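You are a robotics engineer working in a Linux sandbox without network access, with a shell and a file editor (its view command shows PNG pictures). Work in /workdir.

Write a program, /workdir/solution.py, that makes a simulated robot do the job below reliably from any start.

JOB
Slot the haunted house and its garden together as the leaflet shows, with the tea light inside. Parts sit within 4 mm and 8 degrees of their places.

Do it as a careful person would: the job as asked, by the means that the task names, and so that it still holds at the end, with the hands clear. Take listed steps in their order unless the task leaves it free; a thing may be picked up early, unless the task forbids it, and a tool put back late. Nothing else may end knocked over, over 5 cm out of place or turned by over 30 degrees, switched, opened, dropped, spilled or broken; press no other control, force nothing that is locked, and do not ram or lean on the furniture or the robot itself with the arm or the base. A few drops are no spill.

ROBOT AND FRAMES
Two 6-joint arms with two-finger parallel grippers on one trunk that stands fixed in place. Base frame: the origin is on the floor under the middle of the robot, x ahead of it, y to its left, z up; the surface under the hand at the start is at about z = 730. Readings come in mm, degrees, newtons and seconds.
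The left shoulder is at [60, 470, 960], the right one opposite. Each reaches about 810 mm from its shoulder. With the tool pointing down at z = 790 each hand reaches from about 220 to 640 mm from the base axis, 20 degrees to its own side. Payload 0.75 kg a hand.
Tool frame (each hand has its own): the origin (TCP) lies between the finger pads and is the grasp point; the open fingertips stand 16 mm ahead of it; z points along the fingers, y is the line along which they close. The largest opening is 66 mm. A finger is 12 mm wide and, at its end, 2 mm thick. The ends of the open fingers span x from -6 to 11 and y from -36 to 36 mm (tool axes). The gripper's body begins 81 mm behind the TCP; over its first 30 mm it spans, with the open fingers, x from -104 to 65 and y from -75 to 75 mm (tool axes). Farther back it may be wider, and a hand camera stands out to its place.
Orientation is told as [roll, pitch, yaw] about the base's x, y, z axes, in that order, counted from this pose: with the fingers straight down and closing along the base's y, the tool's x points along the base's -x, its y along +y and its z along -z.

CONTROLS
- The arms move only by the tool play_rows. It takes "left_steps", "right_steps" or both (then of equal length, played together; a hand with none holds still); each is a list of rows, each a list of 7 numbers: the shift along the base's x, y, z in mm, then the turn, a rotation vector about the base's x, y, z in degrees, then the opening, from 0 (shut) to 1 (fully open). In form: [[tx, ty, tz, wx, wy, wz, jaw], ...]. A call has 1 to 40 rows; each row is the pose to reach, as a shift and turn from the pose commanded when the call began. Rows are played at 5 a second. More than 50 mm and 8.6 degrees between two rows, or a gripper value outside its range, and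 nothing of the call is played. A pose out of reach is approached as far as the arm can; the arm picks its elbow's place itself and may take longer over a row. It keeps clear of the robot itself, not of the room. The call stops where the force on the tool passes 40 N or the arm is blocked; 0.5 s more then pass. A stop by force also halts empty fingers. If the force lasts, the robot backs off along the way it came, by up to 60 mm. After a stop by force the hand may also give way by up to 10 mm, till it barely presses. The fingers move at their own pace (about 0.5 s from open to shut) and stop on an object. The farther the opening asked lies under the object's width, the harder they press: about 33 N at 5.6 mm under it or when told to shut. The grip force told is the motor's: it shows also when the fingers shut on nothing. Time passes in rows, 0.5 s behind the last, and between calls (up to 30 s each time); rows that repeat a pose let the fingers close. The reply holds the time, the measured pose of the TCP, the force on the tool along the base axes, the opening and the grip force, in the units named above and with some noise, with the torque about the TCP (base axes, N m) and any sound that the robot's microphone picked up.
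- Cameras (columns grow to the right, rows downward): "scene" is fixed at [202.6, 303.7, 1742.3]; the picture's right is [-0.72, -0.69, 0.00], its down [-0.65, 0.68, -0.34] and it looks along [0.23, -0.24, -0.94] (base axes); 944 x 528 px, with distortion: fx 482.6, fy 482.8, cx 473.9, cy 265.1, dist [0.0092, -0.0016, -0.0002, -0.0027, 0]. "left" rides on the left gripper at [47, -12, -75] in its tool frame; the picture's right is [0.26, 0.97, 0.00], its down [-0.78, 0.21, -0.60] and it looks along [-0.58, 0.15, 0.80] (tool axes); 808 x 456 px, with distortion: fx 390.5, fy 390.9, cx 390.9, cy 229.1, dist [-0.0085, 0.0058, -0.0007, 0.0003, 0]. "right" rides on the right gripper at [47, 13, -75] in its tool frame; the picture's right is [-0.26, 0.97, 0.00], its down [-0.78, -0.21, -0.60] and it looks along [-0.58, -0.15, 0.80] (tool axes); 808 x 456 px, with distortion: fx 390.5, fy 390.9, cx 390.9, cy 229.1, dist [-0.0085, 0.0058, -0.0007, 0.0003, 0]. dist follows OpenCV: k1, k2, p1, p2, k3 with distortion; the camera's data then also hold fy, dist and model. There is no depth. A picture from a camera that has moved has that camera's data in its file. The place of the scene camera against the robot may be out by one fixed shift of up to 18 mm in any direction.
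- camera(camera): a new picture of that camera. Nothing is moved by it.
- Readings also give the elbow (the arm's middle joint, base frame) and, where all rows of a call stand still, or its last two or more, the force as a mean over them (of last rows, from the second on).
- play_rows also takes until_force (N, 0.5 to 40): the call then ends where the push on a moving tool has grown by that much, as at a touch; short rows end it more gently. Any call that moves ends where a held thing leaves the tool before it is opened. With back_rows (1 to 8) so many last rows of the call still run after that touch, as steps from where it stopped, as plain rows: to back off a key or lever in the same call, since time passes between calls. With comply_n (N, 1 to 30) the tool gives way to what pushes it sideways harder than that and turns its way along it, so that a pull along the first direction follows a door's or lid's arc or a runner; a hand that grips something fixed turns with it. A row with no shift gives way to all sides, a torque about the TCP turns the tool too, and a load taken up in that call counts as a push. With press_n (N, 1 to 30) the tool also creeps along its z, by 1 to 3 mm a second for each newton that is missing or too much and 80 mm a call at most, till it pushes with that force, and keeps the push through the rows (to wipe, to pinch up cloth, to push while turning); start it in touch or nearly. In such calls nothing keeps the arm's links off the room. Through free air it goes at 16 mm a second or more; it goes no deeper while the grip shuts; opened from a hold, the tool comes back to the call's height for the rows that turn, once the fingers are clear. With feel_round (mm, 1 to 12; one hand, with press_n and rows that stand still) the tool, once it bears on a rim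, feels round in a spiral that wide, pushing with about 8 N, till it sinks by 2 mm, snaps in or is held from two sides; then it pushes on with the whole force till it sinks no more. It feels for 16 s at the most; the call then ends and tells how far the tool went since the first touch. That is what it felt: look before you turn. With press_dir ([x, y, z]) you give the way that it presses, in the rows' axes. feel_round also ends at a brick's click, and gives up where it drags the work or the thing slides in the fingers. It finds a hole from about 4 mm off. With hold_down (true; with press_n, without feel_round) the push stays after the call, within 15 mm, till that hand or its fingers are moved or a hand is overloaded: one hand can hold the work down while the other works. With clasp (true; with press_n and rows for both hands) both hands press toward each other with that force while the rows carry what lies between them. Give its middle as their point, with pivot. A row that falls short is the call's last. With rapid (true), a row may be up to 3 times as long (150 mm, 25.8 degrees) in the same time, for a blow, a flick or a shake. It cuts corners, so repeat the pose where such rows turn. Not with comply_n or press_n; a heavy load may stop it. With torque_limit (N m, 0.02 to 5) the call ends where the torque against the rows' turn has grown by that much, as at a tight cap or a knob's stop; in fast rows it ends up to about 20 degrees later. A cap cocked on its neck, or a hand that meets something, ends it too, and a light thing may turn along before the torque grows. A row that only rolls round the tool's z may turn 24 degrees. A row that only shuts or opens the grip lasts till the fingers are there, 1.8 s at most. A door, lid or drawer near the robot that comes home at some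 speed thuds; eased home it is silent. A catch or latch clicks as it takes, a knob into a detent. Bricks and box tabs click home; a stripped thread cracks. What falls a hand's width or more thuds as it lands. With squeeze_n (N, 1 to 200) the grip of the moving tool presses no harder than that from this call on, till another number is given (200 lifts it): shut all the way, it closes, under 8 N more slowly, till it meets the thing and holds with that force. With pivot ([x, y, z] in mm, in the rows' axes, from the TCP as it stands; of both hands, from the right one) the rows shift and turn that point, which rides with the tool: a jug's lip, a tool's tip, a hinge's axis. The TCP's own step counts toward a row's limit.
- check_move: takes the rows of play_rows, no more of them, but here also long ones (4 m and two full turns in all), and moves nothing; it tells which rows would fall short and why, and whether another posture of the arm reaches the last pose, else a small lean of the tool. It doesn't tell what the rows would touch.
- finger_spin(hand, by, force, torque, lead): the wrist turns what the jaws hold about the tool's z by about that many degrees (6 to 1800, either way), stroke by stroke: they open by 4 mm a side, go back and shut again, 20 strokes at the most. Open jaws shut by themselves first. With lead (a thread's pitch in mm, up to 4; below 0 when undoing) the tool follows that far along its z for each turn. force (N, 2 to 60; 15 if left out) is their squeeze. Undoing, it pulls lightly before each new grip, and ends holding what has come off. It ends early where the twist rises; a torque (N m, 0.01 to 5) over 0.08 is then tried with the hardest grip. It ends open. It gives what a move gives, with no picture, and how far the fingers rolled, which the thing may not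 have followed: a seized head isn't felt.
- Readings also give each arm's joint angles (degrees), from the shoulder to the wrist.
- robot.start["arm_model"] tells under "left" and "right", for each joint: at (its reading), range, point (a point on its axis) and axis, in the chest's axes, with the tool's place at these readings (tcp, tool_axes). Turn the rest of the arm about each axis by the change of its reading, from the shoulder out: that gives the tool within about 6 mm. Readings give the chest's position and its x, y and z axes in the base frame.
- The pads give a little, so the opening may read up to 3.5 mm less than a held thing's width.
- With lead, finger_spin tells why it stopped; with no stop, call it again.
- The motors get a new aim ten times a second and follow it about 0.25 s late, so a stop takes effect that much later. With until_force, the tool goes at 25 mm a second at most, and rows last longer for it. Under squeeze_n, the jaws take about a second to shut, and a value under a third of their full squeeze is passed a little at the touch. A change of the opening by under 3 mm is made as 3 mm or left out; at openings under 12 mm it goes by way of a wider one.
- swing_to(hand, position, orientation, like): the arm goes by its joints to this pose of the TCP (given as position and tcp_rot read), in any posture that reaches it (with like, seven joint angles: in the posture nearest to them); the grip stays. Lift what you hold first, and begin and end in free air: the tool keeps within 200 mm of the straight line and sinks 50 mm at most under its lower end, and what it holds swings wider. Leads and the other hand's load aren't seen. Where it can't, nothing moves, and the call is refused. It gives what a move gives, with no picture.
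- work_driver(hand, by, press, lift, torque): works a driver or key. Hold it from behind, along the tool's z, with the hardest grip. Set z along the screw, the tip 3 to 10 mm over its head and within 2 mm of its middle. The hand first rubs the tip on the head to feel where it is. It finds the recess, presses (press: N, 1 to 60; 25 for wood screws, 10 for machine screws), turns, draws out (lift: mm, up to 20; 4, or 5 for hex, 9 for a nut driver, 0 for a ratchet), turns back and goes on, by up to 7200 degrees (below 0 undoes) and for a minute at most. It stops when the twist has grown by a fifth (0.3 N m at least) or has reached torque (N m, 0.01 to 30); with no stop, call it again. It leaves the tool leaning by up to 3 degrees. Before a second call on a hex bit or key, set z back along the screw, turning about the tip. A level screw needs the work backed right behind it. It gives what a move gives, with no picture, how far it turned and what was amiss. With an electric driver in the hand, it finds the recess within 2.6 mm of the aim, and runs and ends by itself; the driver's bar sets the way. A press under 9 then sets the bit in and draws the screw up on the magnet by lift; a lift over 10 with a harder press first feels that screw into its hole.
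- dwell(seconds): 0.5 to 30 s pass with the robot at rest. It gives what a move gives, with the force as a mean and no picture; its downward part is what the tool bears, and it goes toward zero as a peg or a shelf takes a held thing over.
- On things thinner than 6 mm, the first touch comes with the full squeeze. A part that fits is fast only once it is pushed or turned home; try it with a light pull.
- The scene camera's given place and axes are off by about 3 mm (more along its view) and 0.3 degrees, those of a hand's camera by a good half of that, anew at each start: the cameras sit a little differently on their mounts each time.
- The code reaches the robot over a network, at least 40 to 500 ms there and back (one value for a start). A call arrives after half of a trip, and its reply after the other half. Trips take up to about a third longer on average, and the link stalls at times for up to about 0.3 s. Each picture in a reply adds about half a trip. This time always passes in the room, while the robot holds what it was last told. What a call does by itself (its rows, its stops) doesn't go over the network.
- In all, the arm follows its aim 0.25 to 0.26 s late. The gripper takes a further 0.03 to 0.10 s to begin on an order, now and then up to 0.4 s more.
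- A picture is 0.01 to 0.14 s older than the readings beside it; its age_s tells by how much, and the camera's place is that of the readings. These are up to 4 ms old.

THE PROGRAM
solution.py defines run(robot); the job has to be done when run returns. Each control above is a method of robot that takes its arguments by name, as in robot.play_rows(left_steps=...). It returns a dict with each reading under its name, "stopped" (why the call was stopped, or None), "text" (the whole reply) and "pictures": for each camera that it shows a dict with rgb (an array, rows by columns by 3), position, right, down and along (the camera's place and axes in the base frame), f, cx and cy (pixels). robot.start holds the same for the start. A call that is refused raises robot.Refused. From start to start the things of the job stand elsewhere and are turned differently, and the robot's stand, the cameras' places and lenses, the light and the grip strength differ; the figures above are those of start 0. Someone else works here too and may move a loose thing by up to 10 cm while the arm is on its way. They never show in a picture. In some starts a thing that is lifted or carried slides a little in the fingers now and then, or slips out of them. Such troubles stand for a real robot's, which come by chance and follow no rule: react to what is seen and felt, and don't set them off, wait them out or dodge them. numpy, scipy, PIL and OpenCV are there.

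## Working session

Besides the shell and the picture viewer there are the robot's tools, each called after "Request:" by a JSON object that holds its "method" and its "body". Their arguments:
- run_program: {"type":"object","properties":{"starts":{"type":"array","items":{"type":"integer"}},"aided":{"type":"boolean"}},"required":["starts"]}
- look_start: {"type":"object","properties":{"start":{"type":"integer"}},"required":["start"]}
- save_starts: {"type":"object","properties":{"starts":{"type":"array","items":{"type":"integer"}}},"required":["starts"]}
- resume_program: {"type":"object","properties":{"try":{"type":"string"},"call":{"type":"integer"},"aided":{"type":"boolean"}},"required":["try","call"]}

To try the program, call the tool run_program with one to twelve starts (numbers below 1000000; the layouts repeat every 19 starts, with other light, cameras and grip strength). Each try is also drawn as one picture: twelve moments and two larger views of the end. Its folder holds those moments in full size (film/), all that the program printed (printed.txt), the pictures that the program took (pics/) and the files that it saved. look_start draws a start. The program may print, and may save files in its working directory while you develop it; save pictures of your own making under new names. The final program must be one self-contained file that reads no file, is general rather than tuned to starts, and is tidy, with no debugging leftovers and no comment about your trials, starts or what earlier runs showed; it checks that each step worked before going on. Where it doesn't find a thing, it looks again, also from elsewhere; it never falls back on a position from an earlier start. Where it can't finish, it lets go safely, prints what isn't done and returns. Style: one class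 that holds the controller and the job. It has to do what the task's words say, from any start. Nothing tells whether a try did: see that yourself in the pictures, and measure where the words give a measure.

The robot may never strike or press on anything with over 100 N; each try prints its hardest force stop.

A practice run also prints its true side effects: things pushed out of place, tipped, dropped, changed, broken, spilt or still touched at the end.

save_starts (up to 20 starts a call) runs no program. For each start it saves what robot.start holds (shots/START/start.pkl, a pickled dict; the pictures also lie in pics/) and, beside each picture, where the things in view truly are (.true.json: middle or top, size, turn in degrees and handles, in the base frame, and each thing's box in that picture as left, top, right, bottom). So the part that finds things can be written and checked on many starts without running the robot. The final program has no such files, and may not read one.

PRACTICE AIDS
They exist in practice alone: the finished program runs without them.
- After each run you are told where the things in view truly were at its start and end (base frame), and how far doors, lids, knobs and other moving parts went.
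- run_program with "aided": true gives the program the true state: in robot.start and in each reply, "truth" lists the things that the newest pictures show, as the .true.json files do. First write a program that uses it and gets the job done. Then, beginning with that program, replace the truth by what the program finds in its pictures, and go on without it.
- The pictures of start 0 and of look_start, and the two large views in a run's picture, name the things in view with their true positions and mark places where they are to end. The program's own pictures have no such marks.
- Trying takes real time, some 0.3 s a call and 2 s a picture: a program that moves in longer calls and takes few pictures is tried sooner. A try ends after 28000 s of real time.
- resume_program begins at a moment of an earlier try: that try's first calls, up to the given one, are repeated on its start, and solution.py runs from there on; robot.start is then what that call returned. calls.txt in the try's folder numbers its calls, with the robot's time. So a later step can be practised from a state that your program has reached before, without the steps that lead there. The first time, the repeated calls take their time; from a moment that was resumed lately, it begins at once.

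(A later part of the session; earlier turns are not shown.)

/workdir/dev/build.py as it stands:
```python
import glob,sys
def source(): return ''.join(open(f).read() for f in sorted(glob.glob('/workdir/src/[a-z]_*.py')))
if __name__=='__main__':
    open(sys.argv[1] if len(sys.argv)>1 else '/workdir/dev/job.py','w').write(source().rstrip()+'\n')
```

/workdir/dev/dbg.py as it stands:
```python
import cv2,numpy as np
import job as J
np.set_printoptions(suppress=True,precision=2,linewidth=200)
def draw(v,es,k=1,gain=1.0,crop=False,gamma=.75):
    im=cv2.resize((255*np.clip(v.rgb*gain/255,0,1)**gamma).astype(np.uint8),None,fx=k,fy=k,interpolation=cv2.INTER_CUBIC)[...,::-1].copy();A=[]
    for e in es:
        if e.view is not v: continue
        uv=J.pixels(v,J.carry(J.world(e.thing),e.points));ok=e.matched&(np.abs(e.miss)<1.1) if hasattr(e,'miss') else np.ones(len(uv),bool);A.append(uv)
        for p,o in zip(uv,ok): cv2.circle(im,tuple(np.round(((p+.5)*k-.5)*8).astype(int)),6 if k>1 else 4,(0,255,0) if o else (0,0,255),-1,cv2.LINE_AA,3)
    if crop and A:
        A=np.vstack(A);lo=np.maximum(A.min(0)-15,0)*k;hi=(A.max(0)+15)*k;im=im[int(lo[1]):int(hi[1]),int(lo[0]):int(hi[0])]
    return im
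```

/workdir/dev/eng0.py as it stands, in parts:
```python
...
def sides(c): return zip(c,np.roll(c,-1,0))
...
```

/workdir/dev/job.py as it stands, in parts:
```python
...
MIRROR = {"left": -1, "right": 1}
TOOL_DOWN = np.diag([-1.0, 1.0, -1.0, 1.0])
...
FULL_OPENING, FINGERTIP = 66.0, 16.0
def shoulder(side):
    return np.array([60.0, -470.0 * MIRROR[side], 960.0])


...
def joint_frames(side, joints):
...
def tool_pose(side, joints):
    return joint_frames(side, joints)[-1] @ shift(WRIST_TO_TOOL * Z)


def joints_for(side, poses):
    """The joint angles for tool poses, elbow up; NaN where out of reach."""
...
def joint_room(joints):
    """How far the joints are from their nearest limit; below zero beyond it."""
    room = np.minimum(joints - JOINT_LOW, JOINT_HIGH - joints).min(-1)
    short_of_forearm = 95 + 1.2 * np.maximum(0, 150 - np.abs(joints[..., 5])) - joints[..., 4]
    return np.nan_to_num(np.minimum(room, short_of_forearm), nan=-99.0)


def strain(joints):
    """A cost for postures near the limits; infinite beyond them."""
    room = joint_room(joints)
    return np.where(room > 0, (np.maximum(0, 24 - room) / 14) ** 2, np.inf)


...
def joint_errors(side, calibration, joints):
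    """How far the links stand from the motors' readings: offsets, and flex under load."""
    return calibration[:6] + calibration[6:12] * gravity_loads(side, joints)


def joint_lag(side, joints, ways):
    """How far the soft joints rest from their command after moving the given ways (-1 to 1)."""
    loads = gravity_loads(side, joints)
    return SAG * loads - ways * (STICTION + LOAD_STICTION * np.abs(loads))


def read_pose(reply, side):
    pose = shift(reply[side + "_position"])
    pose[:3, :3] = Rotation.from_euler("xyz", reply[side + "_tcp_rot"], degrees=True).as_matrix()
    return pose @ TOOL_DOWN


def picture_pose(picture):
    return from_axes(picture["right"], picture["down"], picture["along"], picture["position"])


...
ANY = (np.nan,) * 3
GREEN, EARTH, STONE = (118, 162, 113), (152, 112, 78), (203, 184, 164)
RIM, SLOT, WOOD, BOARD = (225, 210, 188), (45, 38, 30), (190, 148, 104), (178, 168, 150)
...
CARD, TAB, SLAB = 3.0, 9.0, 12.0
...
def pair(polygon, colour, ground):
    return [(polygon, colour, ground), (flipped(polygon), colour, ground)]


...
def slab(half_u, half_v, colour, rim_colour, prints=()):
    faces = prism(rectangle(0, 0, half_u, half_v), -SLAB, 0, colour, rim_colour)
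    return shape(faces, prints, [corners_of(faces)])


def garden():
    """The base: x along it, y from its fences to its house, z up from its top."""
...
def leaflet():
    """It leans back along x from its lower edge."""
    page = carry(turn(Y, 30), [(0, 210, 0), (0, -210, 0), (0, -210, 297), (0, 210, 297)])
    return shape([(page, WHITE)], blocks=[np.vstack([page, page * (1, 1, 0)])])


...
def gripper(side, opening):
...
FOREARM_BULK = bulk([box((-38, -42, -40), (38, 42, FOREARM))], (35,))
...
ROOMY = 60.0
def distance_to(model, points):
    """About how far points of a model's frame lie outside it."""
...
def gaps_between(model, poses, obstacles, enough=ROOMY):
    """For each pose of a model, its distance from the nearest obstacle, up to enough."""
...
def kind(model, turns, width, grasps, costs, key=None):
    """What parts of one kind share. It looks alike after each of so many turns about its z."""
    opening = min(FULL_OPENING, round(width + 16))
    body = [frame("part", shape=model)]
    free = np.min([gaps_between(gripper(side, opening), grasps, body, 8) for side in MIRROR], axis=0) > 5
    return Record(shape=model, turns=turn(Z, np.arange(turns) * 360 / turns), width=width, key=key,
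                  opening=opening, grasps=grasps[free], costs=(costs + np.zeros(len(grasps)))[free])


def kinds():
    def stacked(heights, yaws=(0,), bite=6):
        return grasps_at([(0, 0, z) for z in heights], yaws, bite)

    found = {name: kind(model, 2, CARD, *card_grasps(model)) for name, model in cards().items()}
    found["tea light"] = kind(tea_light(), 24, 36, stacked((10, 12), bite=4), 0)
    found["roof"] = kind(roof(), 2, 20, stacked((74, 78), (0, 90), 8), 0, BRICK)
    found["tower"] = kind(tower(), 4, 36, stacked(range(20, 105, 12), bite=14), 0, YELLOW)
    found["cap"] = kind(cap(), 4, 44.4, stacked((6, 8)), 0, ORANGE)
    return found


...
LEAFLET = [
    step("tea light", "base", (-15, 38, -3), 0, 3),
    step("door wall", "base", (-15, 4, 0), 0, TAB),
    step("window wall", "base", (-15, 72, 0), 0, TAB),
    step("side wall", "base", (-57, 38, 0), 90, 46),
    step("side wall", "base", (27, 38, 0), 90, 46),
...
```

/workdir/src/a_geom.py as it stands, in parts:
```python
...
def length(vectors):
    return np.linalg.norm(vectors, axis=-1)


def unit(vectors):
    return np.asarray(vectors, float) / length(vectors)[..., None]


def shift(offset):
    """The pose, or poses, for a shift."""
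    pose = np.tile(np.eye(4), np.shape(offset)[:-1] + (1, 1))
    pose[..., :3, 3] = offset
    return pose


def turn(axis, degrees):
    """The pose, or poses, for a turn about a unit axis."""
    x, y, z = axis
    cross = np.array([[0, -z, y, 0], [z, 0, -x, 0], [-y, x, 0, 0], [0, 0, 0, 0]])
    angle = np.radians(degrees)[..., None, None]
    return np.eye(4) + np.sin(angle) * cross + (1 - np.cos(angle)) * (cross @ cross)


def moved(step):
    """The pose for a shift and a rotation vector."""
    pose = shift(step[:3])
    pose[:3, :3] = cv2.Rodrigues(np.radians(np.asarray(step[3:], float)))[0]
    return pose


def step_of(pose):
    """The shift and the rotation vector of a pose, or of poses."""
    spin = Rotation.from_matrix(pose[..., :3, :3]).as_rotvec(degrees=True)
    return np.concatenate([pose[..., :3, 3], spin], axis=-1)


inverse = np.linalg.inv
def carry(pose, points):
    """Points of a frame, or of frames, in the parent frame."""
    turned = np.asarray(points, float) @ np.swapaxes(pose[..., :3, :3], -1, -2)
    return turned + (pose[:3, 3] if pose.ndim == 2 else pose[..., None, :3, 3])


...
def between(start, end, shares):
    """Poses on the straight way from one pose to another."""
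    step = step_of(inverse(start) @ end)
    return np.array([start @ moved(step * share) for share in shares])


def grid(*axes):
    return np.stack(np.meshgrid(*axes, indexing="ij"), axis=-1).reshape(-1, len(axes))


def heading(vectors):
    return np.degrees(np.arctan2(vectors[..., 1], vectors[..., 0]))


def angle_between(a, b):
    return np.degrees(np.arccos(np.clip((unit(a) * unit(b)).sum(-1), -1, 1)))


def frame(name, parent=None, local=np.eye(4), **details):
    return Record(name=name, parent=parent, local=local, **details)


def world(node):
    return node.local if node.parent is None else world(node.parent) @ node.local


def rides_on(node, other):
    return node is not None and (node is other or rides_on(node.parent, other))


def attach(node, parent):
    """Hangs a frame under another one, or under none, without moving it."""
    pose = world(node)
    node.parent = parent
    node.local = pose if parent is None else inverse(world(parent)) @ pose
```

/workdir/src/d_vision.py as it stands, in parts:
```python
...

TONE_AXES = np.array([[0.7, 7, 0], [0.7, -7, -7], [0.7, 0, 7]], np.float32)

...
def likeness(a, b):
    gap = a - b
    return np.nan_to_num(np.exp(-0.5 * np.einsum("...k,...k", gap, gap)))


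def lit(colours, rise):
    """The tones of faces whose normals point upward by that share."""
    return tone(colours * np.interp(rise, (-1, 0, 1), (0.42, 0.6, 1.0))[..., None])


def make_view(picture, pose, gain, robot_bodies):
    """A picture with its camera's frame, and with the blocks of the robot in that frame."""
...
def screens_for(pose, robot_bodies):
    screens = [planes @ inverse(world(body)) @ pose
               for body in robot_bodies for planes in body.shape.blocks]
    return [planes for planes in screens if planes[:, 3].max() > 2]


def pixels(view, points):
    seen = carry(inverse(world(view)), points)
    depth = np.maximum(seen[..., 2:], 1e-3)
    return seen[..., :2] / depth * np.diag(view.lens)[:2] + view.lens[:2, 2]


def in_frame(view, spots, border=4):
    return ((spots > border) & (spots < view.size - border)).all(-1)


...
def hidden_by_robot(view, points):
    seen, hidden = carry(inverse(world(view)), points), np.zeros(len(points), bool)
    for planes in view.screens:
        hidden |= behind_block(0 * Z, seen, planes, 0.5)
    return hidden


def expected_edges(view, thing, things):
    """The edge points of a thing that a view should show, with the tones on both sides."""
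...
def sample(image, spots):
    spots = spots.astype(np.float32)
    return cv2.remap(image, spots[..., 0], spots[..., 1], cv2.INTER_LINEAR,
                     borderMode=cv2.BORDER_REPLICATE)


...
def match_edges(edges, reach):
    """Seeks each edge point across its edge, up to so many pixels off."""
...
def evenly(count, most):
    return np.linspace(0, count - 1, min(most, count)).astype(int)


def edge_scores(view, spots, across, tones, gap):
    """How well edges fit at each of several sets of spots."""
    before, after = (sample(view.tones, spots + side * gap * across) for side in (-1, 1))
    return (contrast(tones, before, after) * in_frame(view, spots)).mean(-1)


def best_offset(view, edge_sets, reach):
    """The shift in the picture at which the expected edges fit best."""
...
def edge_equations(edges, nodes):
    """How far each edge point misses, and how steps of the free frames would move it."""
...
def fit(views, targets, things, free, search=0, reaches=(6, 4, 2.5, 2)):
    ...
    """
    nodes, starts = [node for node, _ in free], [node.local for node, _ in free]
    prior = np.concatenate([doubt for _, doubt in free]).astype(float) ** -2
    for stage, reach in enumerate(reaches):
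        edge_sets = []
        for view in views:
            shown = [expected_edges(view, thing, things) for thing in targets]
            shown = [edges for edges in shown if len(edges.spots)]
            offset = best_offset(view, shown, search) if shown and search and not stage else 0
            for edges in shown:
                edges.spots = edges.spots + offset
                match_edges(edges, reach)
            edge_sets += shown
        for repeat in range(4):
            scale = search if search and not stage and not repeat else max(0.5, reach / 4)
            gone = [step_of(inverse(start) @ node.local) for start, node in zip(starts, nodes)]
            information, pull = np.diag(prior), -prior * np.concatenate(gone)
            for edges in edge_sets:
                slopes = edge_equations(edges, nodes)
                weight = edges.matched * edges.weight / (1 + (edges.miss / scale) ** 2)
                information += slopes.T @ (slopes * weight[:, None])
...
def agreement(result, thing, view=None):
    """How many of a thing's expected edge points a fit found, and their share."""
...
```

```bash
cd /workdir && python3 - <<'E'
s=open('src/e_space.py').read()
s=s.replace('stacked((10, 12), bite=4), 0)','stacked((10, 12, 14), bite=5),\n                              np.repeat((0, 0.3, 1), 24))').replace('bite=14','bite=9')
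s=s.replace('''    return Record(shape=model, turns=turn(Z, np.arange(turns) * 360 / turns), width=width, key=key,
''','''    return Record(shape=model, turns=turn(Z, np.arange(turns) * 360 / turns), width=width, key=key,
''')
open('src/e_space.py','w').write(s)
s=open('src/d_vision.py').read()
s=s.replace('''            offset = best_offset(view, shown, search) if shown and search and not stage else 0
            for edges in shown:
                edges.spots = edges.spots + offset
                match_edges(edges, reach)
''','''            for _, group in itertools.groupby(shown, lambda edges: id(root_of(edges.thing))):
                group = list(group)
                wide = search and not stage and sum(len(edges.spots) for edges in group) > 25
                offset = best_offset(view, group, search) if wide else 0
                for edges in group:
                    edges.spots = edges.spots + offset
                    match_edges(edges, reach)
''')
s+='''def foreseen_doubt(view, targets, things, free):
    """How unsure the first free frame would be after a fit to a view, in mm."""
    information = np.diag(np.concatenate([doubt for _, doubt in free]).astype(float) ** -2)
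    for thing in targets:
        edges = expected_edges(view, thing, things)
        if len(edges.spots):
            edges.found = edges.spots
            slopes = edge_equations(edges, [node for node, _ in free])
            information += slopes.T @ (slopes * edges.weight[:, None])
    return np.sqrt(np.diag(inverse(information))[:6] @ (1, 1, 1, 0.4, 0.4, 0.4))


def sightings(view, thing, things, tiles, attitudes, key):
    """The likeliest pose of a thing on each tile and in each attitude, with its score."""
    model, found = thing.shape, []
    pitch = max(3.0, model.radius / 25)
    shifts = grid(*[np.arange(-TILE / 2, TILE / 2 + 1, pitch)] * 2, [0])
    if key is not None:
        keyed = np.maximum(*(likeness(view.tones, lit(np.array(key), rise)) for rise in (0, 1))) > 0.5
    for tile in tiles:
        middle = tile + carry(attitudes[0], model.middle)
        spot, scale = pixels(view, middle), view.lens[0, 0] / length(middle - world(view)[:3, 3])
        if not in_frame(view, spot, -scale * TILE / 3):
            continue
        if key is not None:
            low, high = (np.clip(spot + side * scale * TILE * 0.7, 0, view.size).astype(int)
                         for side in (-1, 1))
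            if keyed[low[1]:high[1], low[0]:high[0]].sum() < (scale * model.radius / 9) ** 2:
                continue
        vacant = np.ones(len(shifts), bool)
        for other in things:
            vacant &= distance_to(other.shape, carry(inverse(world(other)), middle + shifts)) > 5
        for attitude in attitudes if vacant.any() else ():
            thing.local = shift(tile) @ attitude
            edges = expected_edges(view, thing, things + [thing])
            if len(edges.spots) > 20:
                some = evenly(len(edges.spots), 60)
                spots = pixels(view, carry(thing.local, edges.points[some]) + shifts[vacant, None])
                scores = edge_scores(view, spots, edges.across[some], edges.tones[some],
                                     0.5 + 0.7 * pitch * scale)
                found.append((scores.max() * np.sqrt(edges.weight.sum()),
                              shift(shifts[vacant][scores.argmax()]) @ thing.local))
    return sorted(found, key=lambda sighting: -sighting[0])


'''
s=s.replace("TONE_AXES =","TILE = 90.0\nTONE_AXES =")
open('src/d_vision.py','w').write(s)
s=open('src/a_geom.py').read()
s=s.replace('''def rides_on(''','''def root_of(node):
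    return node if node.parent is None else root_of(node.parent)


def rides_on(''')
s=s.replace('''def frame(name, parent=None, local=np.eye(4), **details):
    return Record(name=name, parent=parent, local=local, **details)
''','''def frame(name, parent=None, local=np.eye(4), **details):
    return Record(identity=object(), name=name, parent=parent, local=local, **details)
''')
open('src/a_geom.py','w').write(s)
E
cat > src/f_job.py <<'E'
# ------------------------------------------------------------------- the job

TABLE_HEIGHT, MAT = 730.0, 9.0
BACKED_OFF = shift(-36 * Z)
LIFT = 17.0
# How far a frame may be out before a fit: along its three axes, then about them.
BOARD_PLAY = np.array([4, 4, 3, 0.7, 0.7, 2])
LOOSE_PLAY = np.array([6, 6, 6, 1.5, 1.5, 6])
SLOTTED_PLAY = np.array([1.5, 1.5, 1, 2, 0.7, 1])
GRIP_PLAY = np.array([4, 0.6, 4, 0.5, 5, 0.5])
OWN_VIEW_PLAY = np.array([0.5, 0.5, 0.5, 0.15, 0.15, 0.15])
OTHER_VIEW_PLAY = np.array([3, 3, 3, 0.7, 0.7, 0.7])
# Joint offsets, joint flex per N m, and the camera's seat on its mount.
CALIBRATION_PLAY = np.array([0.7, 1.2, 1.2, 1.5, 1.5, 3, 0.01, 0.15, 0.3, 0.7, 0.7, 0.01,
                             1.2, 1.2, 1.2, 0.15, 0.15, 0.15])


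class HouseBuilder:
    """The controller of both arms, and the job. A step that goes wrong raises RuntimeError."""

    def __init__(self, robot):
        self.robot, self.random, self.kinds = robot, np.random.default_rng(0), kinds()
        self.arms = [self.make_arm(side) for side in MIRROR]
        self.arms[0].other, self.arms[1].other = self.arms[::-1]
        self.note(robot.start)
        self.things, self.set_parts = [], {}
        self.base = frame("base", shape=garden(), play=BOARD_PLAY)
        self.floor = frame("floor", None, shift((TABLE_HEIGHT + 150) * Z),
                           shape=Record(blocks=[np.array([[0, 0, 1, 0]])], sheet=None))

    def make_arm(self, side):
        picture, hand = self.robot.start["pictures"][side], frame(side + " hand")
        mount = inverse(read_pose(self.robot.start, side)) @ picture_pose(picture)
        blank = make_view(picture, mount, 1, [])
        return Record(hand=hand, side=side, grip=frame("grip", hand), held=None, command=None,
                      opening=FULL_OPENING, read_mount=mount, mount=mount, gain=np.ones(3),
                      lens=blank.lens, size=blank.size, calibration=np.zeros(18),
                      lag=np.zeros((2, 6)))

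    # ---- moving

    def locate(self, arm, read):
        arm.read = joints_for(arm.side, read)
        arm.joints = arm.read + joint_errors(arm.side, arm.calibration, arm.read)
        arm.hand.local = tool_pose(arm.side, arm.joints)

    def note(self, reply):
        for arm in self.arms:
            self.locate(arm, read_pose(reply, arm.side))
            arm.width = reply[arm.side + "_grip_width"]

    def lag_of(self, arm, joints, ways):
        return joint_lag(arm.side, joints, ways) + arm.lag[0] + ways * arm.lag[1]

    def take_command(self, arm):
        """Commands the pose that the arm rests in, so that rows have a known origin."""
        arm.command = tool_pose(arm.side, arm.read - self.lag_of(arm, arm.read, 0))
        angles = Rotation.from_matrix((arm.command @ TOOL_DOWN)[:3, :3]).as_euler("xyz", degrees=True)
        try:
            self.note(self.robot.swing_to(hand=arm.side, position=arm.command[:3, 3].tolist(),
                                          orientation=angles.tolist()))
        except self.robot.Refused:
            pass

    def send(self, arm, poses):
        """Plays commanded poses as rows, in as many calls as they need."""
        queue = []
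        for start, end in zip([arm.command, *poses], poses):
            size = step_of(inverse(start) @ end)
            count = 1 + int(max(length(size[:3]) / 45, length(size[3:]) / 7))
            queue += list(between(start, end, np.arange(1, count + 1) / count))
        while queue:
            batch = np.array(queue[:40])
            spins = step_of(batch @ inverse(arm.command))[:, 3:]
            count = np.argmax(np.r_[length(spins) > 120, True])
            rows = np.c_[batch[:, :3, 3] - arm.command[:3, 3], spins,
                         np.full(len(batch), arm.opening / FULL_OPENING)][:count]
            reply = self.robot.play_rows(**{arm.side + "_steps": rows.round(4).tolist()})
            self.note(reply)
            arm.command, queue = batch[count - 1], queue[count:]
            short = [key for key in reply if "out of reach" in key]
            if reply["stopped"] or short:
                self.take_command(arm)
                raise RuntimeError(f"the {arm.side} arm stopped: {reply['stopped'] or reply[short[0]]}")

    def follow(self, arm, path, touching=False):
        """Moves along true joint angles, one set a row, leading each joint by its lag."""
        if np.isnan(path).any():
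            raise RuntimeError(f"the {arm.side} arm doesn't reach that far")
        path, ways = np.vstack([arm.joints, path]), [np.zeros(6)]
        for change in np.diff(path, axis=0):
            ways.append(np.clip(ways[-1] + change / 0.04, -1, 1))
        ways[0] = 0.8 * ways[min(2, len(ways) - 1)]
        read = path - joint_errors(arm.side, arm.calibration, path)
        read = path - joint_errors(arm.side, arm.calibration, read)
        self.send(arm, tool_pose(arm.side, read - self.lag_of(arm, read, np.array(ways))))
        if not touching:
            miss = np.clip(arm.joints - path[-1], -0.5, 0.5) * (np.abs(ways[-1]) > 0.99)
            arm.lag += 0.2 * np.array([miss, miss * ways[-1]])

    def glide(self, arm, pose, pitch=4.0, touching=False):
        """Moves the hand straight to a pose, so many mm a row."""
        size = step_of(inverse(world(arm.hand)) @ pose)
        count = 1 + int(max(length(size[:3]), 2 * length(size[3:])) / pitch)
        shares = np.r_[np.arange(0.5, count), count] / count
        self.follow(arm, joints_for(arm.side, between(world(arm.hand), pose, shares)), touching)

    def settle(self, arm, pose, tolerance, pitch=4.0):
        """Glides to a pose, and corrects till the readings agree with it."""
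        for _ in range(4):
            self.glide(arm, pose, pitch)
            miss = step_of(inverse(pose) @ world(arm.hand))
            if length(miss[:3]) < tolerance and length(miss[3:]) < 0.7 * tolerance:
                return

    def set_opening(self, arm, opening):
        if opening != arm.opening:
            arm.opening = opening
            self.send(arm, [arm.command])

    # ---- finding a way

    def bodies(self, arm, joints=None):
        joints = arm.joints if joints is None else joints
        return [frame("gripper", None, tool_pose(arm.side, joints), shape=gripper(arm.side, round(arm.width))),
                frame("forearm", None, joint_frames(arm.side, joints)[2], shape=FOREARM_BULK)]

    def obstacles(self, but):
        return [self.floor] + [thing for thing in self.things if thing is not but]

    def in_hand(self, arm):
        return inverse(world(arm.hand)) @ world(arm.held)

    def clearance(self, arm, joints, obstacles, enough=ROOMY):
        hands = tool_pose(arm.side, joints)
        movers = [(gripper(arm.side, round(arm.width)), hands),
                  (FOREARM_BULK, joint_frames(arm.side, joints)[2])]
        if arm.held:
            movers.append((arm.held.shape, hands @ self.in_hand(arm)))
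        return np.min([gaps_between(model, poses, obstacles, enough) for model, poses in movers], axis=0)

    def rows_through(self, arm, corners):
        """Joint angles along straight lines between postures, eased at both ends."""
        fine = np.vstack([np.linspace(a, b, 25) for a, b in zip(corners, corners[1:])])
        hands = tool_pose(arm.side, fine)
        sizes = step_of(inverse(hands[:-1]) @ hands[1:])
        efforts = np.max([length(sizes[:, :3]) / 32, length(sizes[:, 3:]) / 6.5,
                          np.abs(np.diff(fine, axis=0)).max(1) / 8], axis=0)
        done = np.r_[0, np.cumsum(efforts + 1e-6)]
        paces = np.r_[0.2, 0.5, np.ones(int(done[-1])), 0.6, 0.3, 0.1]
        marks = np.cumsum(paces) / paces.sum() * done[-1]
        return np.stack([np.interp(marks, done, angles) for angles in fine.T], axis=1)

    def find_path(self, arm, goal):
        """A free way to a posture: straight, or over poses above its two ends."""
        obstacles = self.obstacles(arm.held) + self.bodies(arm.other)
        ends = np.array([arm.joints, goal])
        hands, gaps = tool_pose(arm.side, ends), self.clearance(arm, ends, obstacles, 25)
        inward = unit((shoulder(arm.side) - hands[:, :3, 3]) * (1, 1, 0))
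        best, best_slack = None, -8 if gaps[1] > 0 else 0
        for attempt in range(50 if gaps[1] > 0 else 0):
            rises = self.random.uniform(0, 220, (2, 1)) if attempt > 4 else 40 * attempt
            offsets = rises * (Z + inward * self.random.uniform(0, 0.2 + attempt / 25, (2, 1)))
            vias = joints_for(arm.side, shift(offsets + self.random.normal(0, attempt, (2, 3))) @ hands)
            vias = vias[joint_room(vias) > -4]
            path = self.rows_through(arm, [arm.joints, *vias, goal])
            poses = tool_pose(arm.side, path)
            away = length(poses[:, None, :3, 3] - hands[:, :3, 3])
            wanted = np.minimum(25, (gaps + 0.3 * away).min(1))
            found = self.clearance(arm, path, obstacles, 25)
            slack = (found - wanted).min()
            if slack > -2:
                return path
            if slack > best_slack and found.min() > min(4, gaps.min() - 1):
                best, best_slack = path, slack
        return best

    def travel(self, arm, goal):
        """Goes to a posture by a free way; an idle other arm steps aside where it must."""
        if joint_room(goal) < -4:
            raise RuntimeError(f"the {arm.side} arm doesn't reach that far")
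        idle = not arm.other.held
        crowded = idle and self.clearance(arm, goal[None], self.bodies(arm.other))[0] < 45
        path = None if crowded else self.find_path(arm, goal)
        if path is None and idle:
            self.park(arm.other)
            path = self.find_path(arm, goal)
        if path is None:
            raise RuntimeError(f"the {arm.side} arm finds no free way")
        self.follow(arm, path)

    def park(self, arm):
        pose = shift((330, -340 * MIRROR[arm.side], 1040)) @ TOOL_DOWN
        path = self.find_path(arm, joints_for(arm.side, pose))
        if path is not None:
            self.follow(arm, path)

    # ---- looking

    def look(self, arm):
        picture = self.robot.camera(camera=arm.side)["pictures"][arm.side]
        self.locate(arm, picture_pose(picture) @ inverse(arm.read_mount))
        view = make_view(picture, world(arm.hand) @ arm.mount, arm.gain,
                         self.bodies(arm) + self.bodies(arm.other))
        view.side = arm.side
        return view

    def viewpoints(self, arm, focus, near, far, count=30):
        """Free postures with the camera on a point, the handiest first."""
        tries, spread = 4000, self.random.uniform
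        outward = heading(focus - shoulder(arm.side))
        hands = (turn(Z, outward + spread(-80, 80, tries)) @ turn(Y, -spread(-20, 88, tries))
                 @ TOOL_DOWN @ turn(Z, spread(-180, 180, tries)))
        sights = (hands @ arm.mount)[:, :3, :3] @ unit((0, -0.15, 1))
        hands[:, :3, 3] = focus - sights * spread(near, far, (tries, 1)) - hands[:, :3, :3] @ arm.mount[:3, 3]
        joints = joints_for(arm.side, hands)
        costs = strain(joints) + np.abs(joints - arm.joints).max(1) / 60 + spread(0, 2, tries)
        joints = joints[np.argsort(costs)[:min(8 * count, np.isfinite(costs).sum())]]
        joints = joints[self.clearance(arm, joints, self.obstacles(arm.held), 26) > 25]
        if arm.other.held:
            joints = joints[self.clearance(arm, joints, self.bodies(arm.other)) > 45]
        if not len(joints):
            raise RuntimeError(f"the {arm.side} camera gets no view")
        return joints[:count]

    def holder_of(self, thing):
        return next((arm for arm in self.arms if arm.held is thing), None)

    def freedom(self, thing):
        return (thing.parent, GRIP_PLAY) if self.holder_of(thing) else (thing, thing.play)

    def aim_at(self, arm, thing, anchors=(), near=130, far=260, then=None):
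        """Takes the camera to where it will place a thing best, by itself or against anchors."""
        def doubt(joints):
            camera = tool_pose(arm.side, joints) @ arm.mount
            view = frame("view", None, camera, lens=arm.lens, size=arm.size, screens=screens_for(
                camera, self.bodies(arm, joints) + self.bodies(arm.other)))
            free = [(thing, (3, 3, 3, 1, 3, 1))] + [(view, OTHER_VIEW_PLAY)] * bool(anchors)
            detour = np.abs(joints - arm.joints).max() + (0 if then is None else np.abs(joints - then).max())
            return foreseen_doubt(view, [thing, *anchors], self.things, free) + detour / 1200

        self.set_opening(arm, FULL_OPENING)
        focus = carry(world(thing), thing.shape.middle * (0.4 if anchors else 1))
        self.travel(arm, min(self.viewpoints(arm, focus, near, far), key=doubt))

    def measure(self, views, targets, needed, search=14, free=None):
        """Fits things to views. Unless the needed ones agree with them, all stays as it was."""
        free = (free or [self.freedom(thing) for thing in targets]) + [
            (view, OWN_VIEW_PLAY if view.side == views[0].side else OTHER_VIEW_PLAY) for view in views[1:]]
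        before = [node.local for node, _ in free]
        result = fit(views, targets, self.things, free, search)
        if all(count >= 20 and share > 0.45 for count, share in (agreement(result, thing) for thing in needed)):
            return result
        for (node, _), local in zip(free, before):
            node.local = local
        return None

    def recognise(self, thing, views, tiles, attitudes, key=None):
        """Puts a thing at its likeliest place in the views, and tells how well it fits there."""
        others, best = [other for other in self.things if other is not thing], (0, thing.local)
        found = sorted((sighting for view in views
                        for sighting in sightings(view, thing, others, tiles, attitudes, key)[:3]),
                       key=lambda sighting: -sighting[0])
        for _, thing.local in found[:3]:
            result = fit(views, [thing], others + [thing], [(thing, thing.play)], 0, (7, 5, 3, 2))
            count, share = agreement(result, thing)
            best = max(best, (share * min(1, count / 60), thing.local), key=lambda rated: rated[0])
        rating, thing.local = best
        return rating

    def yaws(self, thing, span, around=0.0):
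        """Turns about the upright, close enough together for the thing to be recognised."""
        reach = length(thing.shape.cloud[:, :2]).max()
        count = int(np.radians(span) * reach / (1.7 * max(3, thing.shape.radius / 25))) + 1
        return turn(Z, around + ((np.arange(count) + 0.5) / count - 0.5) * span)

    def bench_tiles(self, z):
        return grid(np.arange(220, 780, TILE), np.arange(-810, 811, TILE), [z])

    def survey_views(self, centre, spots):
        """Pictures of spots on the bench, the nearest to a centre first."""
        for spot in sorted(spots, key=lambda spot: length(spot - centre)):
            arm = self.arms[int(spot[1] < 0)]
            try:
                self.set_opening(arm, FULL_OPENING)
                choices = self.viewpoints(arm, spot, 280, 380, 12)
                steepness = (tool_pose(arm.side, choices) @ arm.mount)[:, 2, 2]
                self.travel(arm, choices[steepness.argmin()])
            except RuntimeError:
                continue
            yield self.look(arm)

    # ---- finding the base, and calibrating the arms on it

    def find_base(self):
        top = TABLE_HEIGHT + MAT + SLAB
        spots = grid((470, 330, 600), (1, -180, 180, -400, 400), [top])
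        for view in self.survey_views(spots[0], spots):
            self.base.play = 3 * BOARD_PLAY
            if self.recognise(self.base, [view], self.bench_tiles(top), self.yaws(self.base, 360), GREEN) > 0.55:
                self.things.append(self.base)
                return
        raise RuntimeError("the base is nowhere to be seen")

    def sight_base(self, arm):
        """The base's pose in the camera, with its weights; None where it isn't seen well."""
        view, pose = self.look(arm), self.base.local
        attitudes = self.yaws(self.base, 16, heading(pose[:2, 0]))
        result = (self.recognise(self.base, [view], [pose[:3, 3]], attitudes) > 0.5
                  and self.measure([view], [self.base], [self.base], 0))
        seen, self.base.local = inverse(world(view)) @ self.base.local, pose
        if not result:
            return None
        lawn = carry(world(view) @ seen, grid(np.arange(-135, 140, 15), (-60, -15, 15, 90), [0]))
        lawn = pixels(view, lawn[~hidden_by_robot(view, lawn)])
        colour = np.median(sample(view.rgb, lawn[in_frame(view, lawn)][None])[0], axis=0)
        doubt = result.doubt + np.diag((0.3, 0.3, 0.3, 0.08, 0.08, 0.08)) ** 2
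        return Record(arm=arm, read=arm.read, seen=seen, gain=arm.gain * colour / GREEN,
                      weights=np.linalg.cholesky(inverse(doubt)).T)

    def solve_calibration(self, sights):
        def base_at(values):
            return shift(values[36:39]) @ turn(Z, values[39])

        def misses(values):
            found = [values[:36] / np.tile(CALIBRATION_PLAY, 2),
                     [(values[38] - TABLE_HEIGHT - MAT - SLAB) / 3]]
            for arm, calibration in zip(self.arms, values[:36].reshape(2, 18)):
                own = [sight for sight in sights if sight.arm is arm]
                if own:
                    read, seen, weights = (np.array([getattr(sight, key) for sight in own])
                                           for key in ("read", "seen", "weights"))
                    cameras = (tool_pose(arm.side, read + joint_errors(arm.side, calibration, read))
                               @ arm.read_mount @ moved(calibration[12:]))
                    found.append((weights @ step_of(inverse(cameras @ seen) @ base_at(values))[..., None]).ravel())
            return np.concatenate(found)

        start = np.r_[self.arms[0].calibration, self.arms[1].calibration,
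                      self.base.local[:3, 3], heading(self.base.local[:2, 0])]
        values = least_squares(misses, start, loss="soft_l1", f_scale=2).x
        self.base.local = base_at(values)
        for arm, arm.calibration in zip(self.arms, values[:36].reshape(2, 18)):
            arm.mount = arm.read_mount @ moved(arm.calibration[12:])
            self.locate(arm, tool_pose(arm.side, arm.read))

    def calibrate(self):
        """Each camera looks at the base from postures as unlike as can be."""
        sights = []
        for arm in self.arms:
            tried, own = [], []
            while len(own) < 7:
                if len(tried) == 14:
                    raise RuntimeError(f"the {arm.side} camera doesn't see the base well")
                focus = carry(self.base.local, np.r_[self.random.uniform(-40, 40, 2), 0])
                choices = self.viewpoints(arm, focus, 200, 330, 80)
                choices = choices[(tool_pose(arm.side, choices) @ arm.mount)[:, 2, 2] < -0.6]
                novelty = np.min([length((choices - joints) * (2, 2, 2, 1, 1, 0.7))
                                  for joints in tried or [arm.joints]], axis=0)
                tried.append(choices[novelty.argmax() if tried else novelty.argmin()])
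                self.travel(arm, tried[-1])
                sight = self.sight_base(arm)
                if sight:
                    own.append(sight)
                    arm.gain = np.median([sight.gain for sight in own], axis=0)
                    self.solve_calibration(sights + own)
            sights += own
            self.park(arm)
        self.base.play = BOARD_PLAY
        self.mat = self.base.local[2, 3] - SLAB

    # ---- finding the parts

    def missing(self):
        names = [task.name for task in LEAFLET] + ["rack", "rack", "leaflet"]
        for thing in self.things:
            if thing.name in names:
                names.remove(thing.name)
        return names

    def new_part(self, name, play):
        return frame(name, shape=self.kinds[name].shape, kind=self.kinds[name], play=play)

    def find_cards(self, rack, views):
        """Takes the best fitting cards in a rack one by one, as the front ones hide others."""
        tiles = carry(rack.local, grid((-38, 38), (-76, 0, 76), [0]))
        while True:
            rated = []
            for name in dict.fromkeys(self.missing()):
                if name in self.kinds and self.kinds[name].shape.sheet is not None:
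                    part = self.new_part(name, SLOTTED_PLAY * (2, 2, 1, 1, 1, 1))
                    sunk = -10 - min(0, part.shape.cloud[:, 2].min() * 10 / TAB)
                    attitude = shift(sunk * Z) @ turn(Z, heading(rack.local[:2, 0]) + 90)
                    rated.append((self.recognise(part, views, tiles, [attitude]), part))
            count = len(self.things)
            for rating, part in sorted(rated, key=lambda pair: -pair[0]):
                spot = part.local[:3, 3]
                if rating > 0.55 and all(length((spot - world(other)[:3, 3])[:2]) > 35
                                         for other in self.things if other.parent is rack):
                    attach(part, rack)
                    part.play = SLOTTED_PLAY
                    self.things.append(part)
            if len(self.things) == count:
                return

    def read_rack(self, rack):
        """Looks at the faces of a rack's cards from two sides."""
        arm, views = self.arms[int(rack.local[1, 3] < 0)], []
        front = rack.local[:3, 0] * -np.sign(rack.local[0, 0])
        for sideways in (-0.3, 0.3):
            wanted = -(front + Z + sideways * rack.local[:3, 1])
            focus = carry(rack.local, 25 * Z)
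            choices = self.viewpoints(arm, focus, 240, 320, 80)
            cameras = tool_pose(arm.side, choices) @ arm.mount
            askew = angle_between(cameras[:, :3, 2], wanted) + 40 * (1 - np.abs(cameras[:, :3, 0] @ rack.local[:3, 1]))
            self.travel(arm, choices[askew.argmin()])
            views.append(self.look(arm))
        self.measure(views, [rack], [rack])
        self.find_cards(rack, views)

    def resting_attitudes(self, part):
        low = part.shape.cloud[:, 2].min()
        upright = self.yaws(part, 360 / len(part.kind.turns)) @ shift(-low * Z)
        lying = turn(Z, np.arange(0, 360, 6)) @ shift((-57, 0, 18)) @ turn(Y, 90)
        return [upright] + [lying] * (part.name == "tower")

    def find_loose(self, name, view):
        """Seeks a thing that stands by itself in a view."""
        if name == "leaflet":
            thing = frame(name, shape=leaflet(), play=3 * BOARD_PLAY)
            searches = [(self.mat, self.yaws(thing, 16), None)]
        elif name == "rack":
            thing = frame(name, shape=slab(82.5, 120.5, WOOD, ANY), play=BOARD_PLAY)
            searches = [(self.mat + SLAB, self.yaws(thing, 180), WOOD)]
        else:
            thing = self.new_part(name, LOOSE_PLAY)
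            searches = [(self.mat, attitudes, thing.kind.key) for attitudes in self.resting_attitudes(thing)]
        for z, attitudes, key in searches:
            if self.recognise(thing, [view], self.bench_tiles(z), attitudes, key) > 0.55:
                self.things.append(thing)
                return thing
        return None

    def survey(self):
        """Looks over the bench, from the base outward, till every thing is found."""
        spots = grid((330, 570), (-560, -330, -100, 100, 330, 560), [self.mat])
        for _ in range(3):
            for view in self.survey_views(self.base.local[:3, 3], spots):
                for name in reversed(self.missing()):
                    if name not in self.kinds or self.kinds[name].shape.sheet is None:
                        thing = self.find_loose(name, view)
                        if thing and name == "rack":
                            self.read_rack(thing)
                if not self.missing():
                    return
            for rack in [thing for thing in self.things if thing.name == "rack"]:
                self.read_rack(rack)
            spots = spots + np.r_[self.random.uniform(-70, 70, 2), 0]

E
cat > dev/hook.py <<'E'
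"""Development wrapper: logs, overlays, snapshots."""
import os
os.environ.setdefault('OMP_NUM_THREADS','1');os.environ.setdefault('OPENBLAS_NUM_THREADS','1')
import sys,time,pickle,functools,traceback,cv2,numpy as np
cv2.setNumThreads(1)
import job as J
from dbg import draw
LOG=None;T0=time.time();STATE=dict(calls=0,clock=0,pic=0,n=0,depth=0)
def log(*a):
    global LOG
    LOG=LOG or open('trace.txt','w')
    print('%6.0f c%d'%(STATE['clock'],STATE['calls']),' '*STATE['depth'],*a,file=LOG,flush=True)
J.log=log
class Tap:
    def __init__(s,r): s.r=r;s.start=r.start;s.Refused=r.Refused
    def __getattr__(s,n):
        f=getattr(s.r,n)
        def g(**k):
            STATE['calls']+=1
            try:o=f(**k)
            except s.r.Refused as e: log('REFUSED',n,e);raise
            STATE['clock']=o.get('clock',STATE['clock']);STATE['last']=o if n!='camera' else STATE.get('last')
            odd={k:v for k,v in o.items() if v and not k.startswith(('left_','right_','chest','text','clock','pictures','left joints','right joints'))}
            if odd: log('ODD',n,odd)
            return o
        return g
def wrap(name,after=None,enter=False):
    f=getattr(J.HouseBuilder,name,None)
    if f is None: return
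    @functools.wraps(f)
    def g(s,*a,**k):
        if enter: log('>',name,*[getattr(x,'side',None) or getattr(x,'name','') for x in a if isinstance(x,J.Record)]);STATE['depth']+=1
        try: r=f(s,*a,**k)
        except RuntimeError as e:
            if enter: log('!',name,e)
            raise
        finally:
            if enter: STATE['depth']-=1
        if after: after(s,r,*a,**k)
        return r
    setattr(J.HouseBuilder,name,g)
def after_look(s,v,arm):
    STATE['pic']+=1;v.n=STATE['pic'];v.call=STATE['calls']
    if KEEP: pickle.dump((dict(vars(v),rgb=v.rgb.astype(np.float16),tones=None),[(t.name,J.world(t)) for t in s.things]),open('view%03d.pkl'%v.n,'wb'))
_fit=J.fit
def fit(*a,**k):
    r=_fit(*a,**k);STATE['fit']=r;r.moved=[(n.name,n.local) for n,_ in a[3]]
    if STATE.get('measuring'): r.images=[draw(v,r.edges,1) for v in a[0]]
    return r
J.fit=fit
_measure=J.HouseBuilder.measure
def measure(s,views,targets,*a,**k):
    before=[J.world(t) for t in targets];STATE['measuring']=True
    try: r=_measure(s,views,targets,*a,**k)
    finally: STATE['measuring']=False
    f=STATE['fit'];STATE['n']+=1;os.makedirs('ov',exist_ok=True);cv2.imwrite('ov/%03d.jpg'%STATE['n'],np.hstack(f.images))
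    log('M%d'%STATE['n'],'ok' if r else 'BAD',[v.n for v in views],*['| %s %s %s'%(t.name,' '.join('%d/%.2f'%J.agreement(f,t,v) for v in views),J.step_of(J.inverse(b)@J.world(t)).round(1)) for t,b in zip(targets,before)])
    return r
J.HouseBuilder.measure=measure
wrap('look',after_look)
wrap('recognise',lambda s,r,t,views,*a,**k: r>.25 and log('R',t.name,[v.n for v in views],'%.2f'%r,J.step_of(J.world(t)).round(1)))
def after_follow(s,r,arm,path,*a,**k):
    o=STATE['last'];log('f',arm.side[0],len(path),'miss',(J.world(arm.hand)[:3,3]-J.tool_pose(arm.side,path[-1])[:3,3]).round(1),(arm.joints-path[-1]).round(2),'q',arm.joints.round().astype(int),'F',o[arm.side+'_force'],'w',arm.width)
wrap('follow',after_follow)
for n in 'find_base calibrate survey read_rack park aim_at take seat hand_over set_part release hunt lift check_part next_move first_grasp'.split(): wrap(n,enter=True)
KEEP=False
def snapshot(b,tag):
    d={k:v for k,v in vars(b).items() if k!='robot'};os.makedirs('snap',exist_ok=True)
    pickle.dump((d,{k:STATE[k] for k in('calls','pic','n')}),open('snap/%s_c%d.pkl'%(tag,STATE['calls']),'wb'))
def restore(robot,path):
    d,st=pickle.load(open(path,'rb'));b=J.HouseBuilder.__new__(J.HouseBuilder);vars(b).update(d);b.robot=Tap(robot);STATE.update(st)
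    b.kinds=J.kinds()
    for t in b.things:
        if hasattr(t,'kind'): t.kind=b.kinds[t.name];t.shape=t.kind.shape
    return b
def listing(b):
    for t in b.things: log('T',t.name,J.step_of(J.world(t)).round(1))
E
cat > solution.py <<'E'
import sys; sys.path.insert(0,'/workdir/dev')
import hook,job as J,time
def run(robot):
    hook.KEEP=True
    b=J.HouseBuilder(hook.Tap(robot))
    for a in b.arms: b.take_command(a)
    b.find_base();b.calibrate()
    for a in b.arms: hook.log(a.calibration,a.gain,a.lag)
    hook.snapshot(b,'cal');b.survey();hook.listing(b);hook.snapshot(b,'survey')
    print(b.missing(),hook.STATE['clock'],time.process_time())
E
python3 dev/build.py && cd dev && python3 -c "import hook" && df -h /workdir | tail -1
```

```text
/dev/vda        252G  1.8G   80G   3% /
```

Request:
{"method": "run_program", "body": {"starts": [3]}}

```text
start 3: the program ran to its end; ended at 363 s after 148 calls; force stops 0; side effects: none; picture: runs/015_start3/film.png
truly, at the start (base frame, mm): garden base middle [485.0, 45.0, 745.0], turned -90.0 degrees; door wall middle [615.0, 280.0, 804.0], turned -90.0 degrees; window wall middle [615.0, 407.0, 804.0], turned -90.0 degrees; side wall middle [550.0, 280.0, 772.0], turned -90.0 degrees; side wall middle [550.0, 407.0, 772.0], turned -90.0 degrees; black tree middle [615.0, -190.0, 797.0], turned -90.0 degrees; brown tree middle [616.0, -305.0, 792.0], turned -90.0 degrees; card ghost middle [550.0, -190.0, 775.0], turned -90.0 degrees; card pumpkin middle [490.0, -315.0, 767.0], turned -90.0 degrees; gravestone middle [490.0, -170.0, 768.0], turned -90.0 degrees; gravestone middle [490.0, -240.0, 768.0], turned -90.0 degrees; fence middle [490.0, 280.0, 763.0], turned -90.0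 degrees; fence middle [490.0, 407.0, 763.0], turned -90.0 degrees; card bat middle [550.0, -290.0, 763.0], turned -90.0 degrees; tea light middle [316.0, 29.0, 756.0], turned -157.0 degrees; roof middle [354.0, 316.0, 781.0], turned 103.0 degrees
truly, at the end (base frame, mm): garden base middle [485.0, 45.0, 745.0], turned -90.0 degrees; door wall middle [615.0, 280.0, 804.0], turned -90.0 degrees; window wall middle [615.0, 407.0, 804.0], turned -90.0 degrees; side wall middle [550.0, 280.0, 772.0], turned -90.0 degrees; side wall middle [550.0, 407.0, 772.0], turned -90.0 degrees; black tree middle [615.0, -190.0, 797.0], turned -90.0 degrees; brown tree middle [616.0, -305.0, 792.0], turned -90.0 degrees; card ghost middle [550.0, -190.0, 775.0], turned -90.0 degrees; card pumpkin middle [490.0, -315.0, 767.0], turned -90.0 degrees; gravestone middle [490.0, -170.0, 768.0], turned -90.0 degrees; gravestone middle [490.0, -240.0, 768.0], turned -90.0 degrees; fence middle [490.0, 280.0, 763.0], turned -90.0 degrees; fence middle [490.0, 407.0, 763.0], turned -90.0 degrees; card bat middle [550.0, -290.0, 763.0], turned -90.0 degrees; tea light middle [316.0, 29.0, 756.0], turned -157.0 degrees; roof middle [354.0, 316.0, 781.0], turned 103.0 degrees
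['bat', 'gravestone', 'gravestone'] 362.9 79.783370218
```

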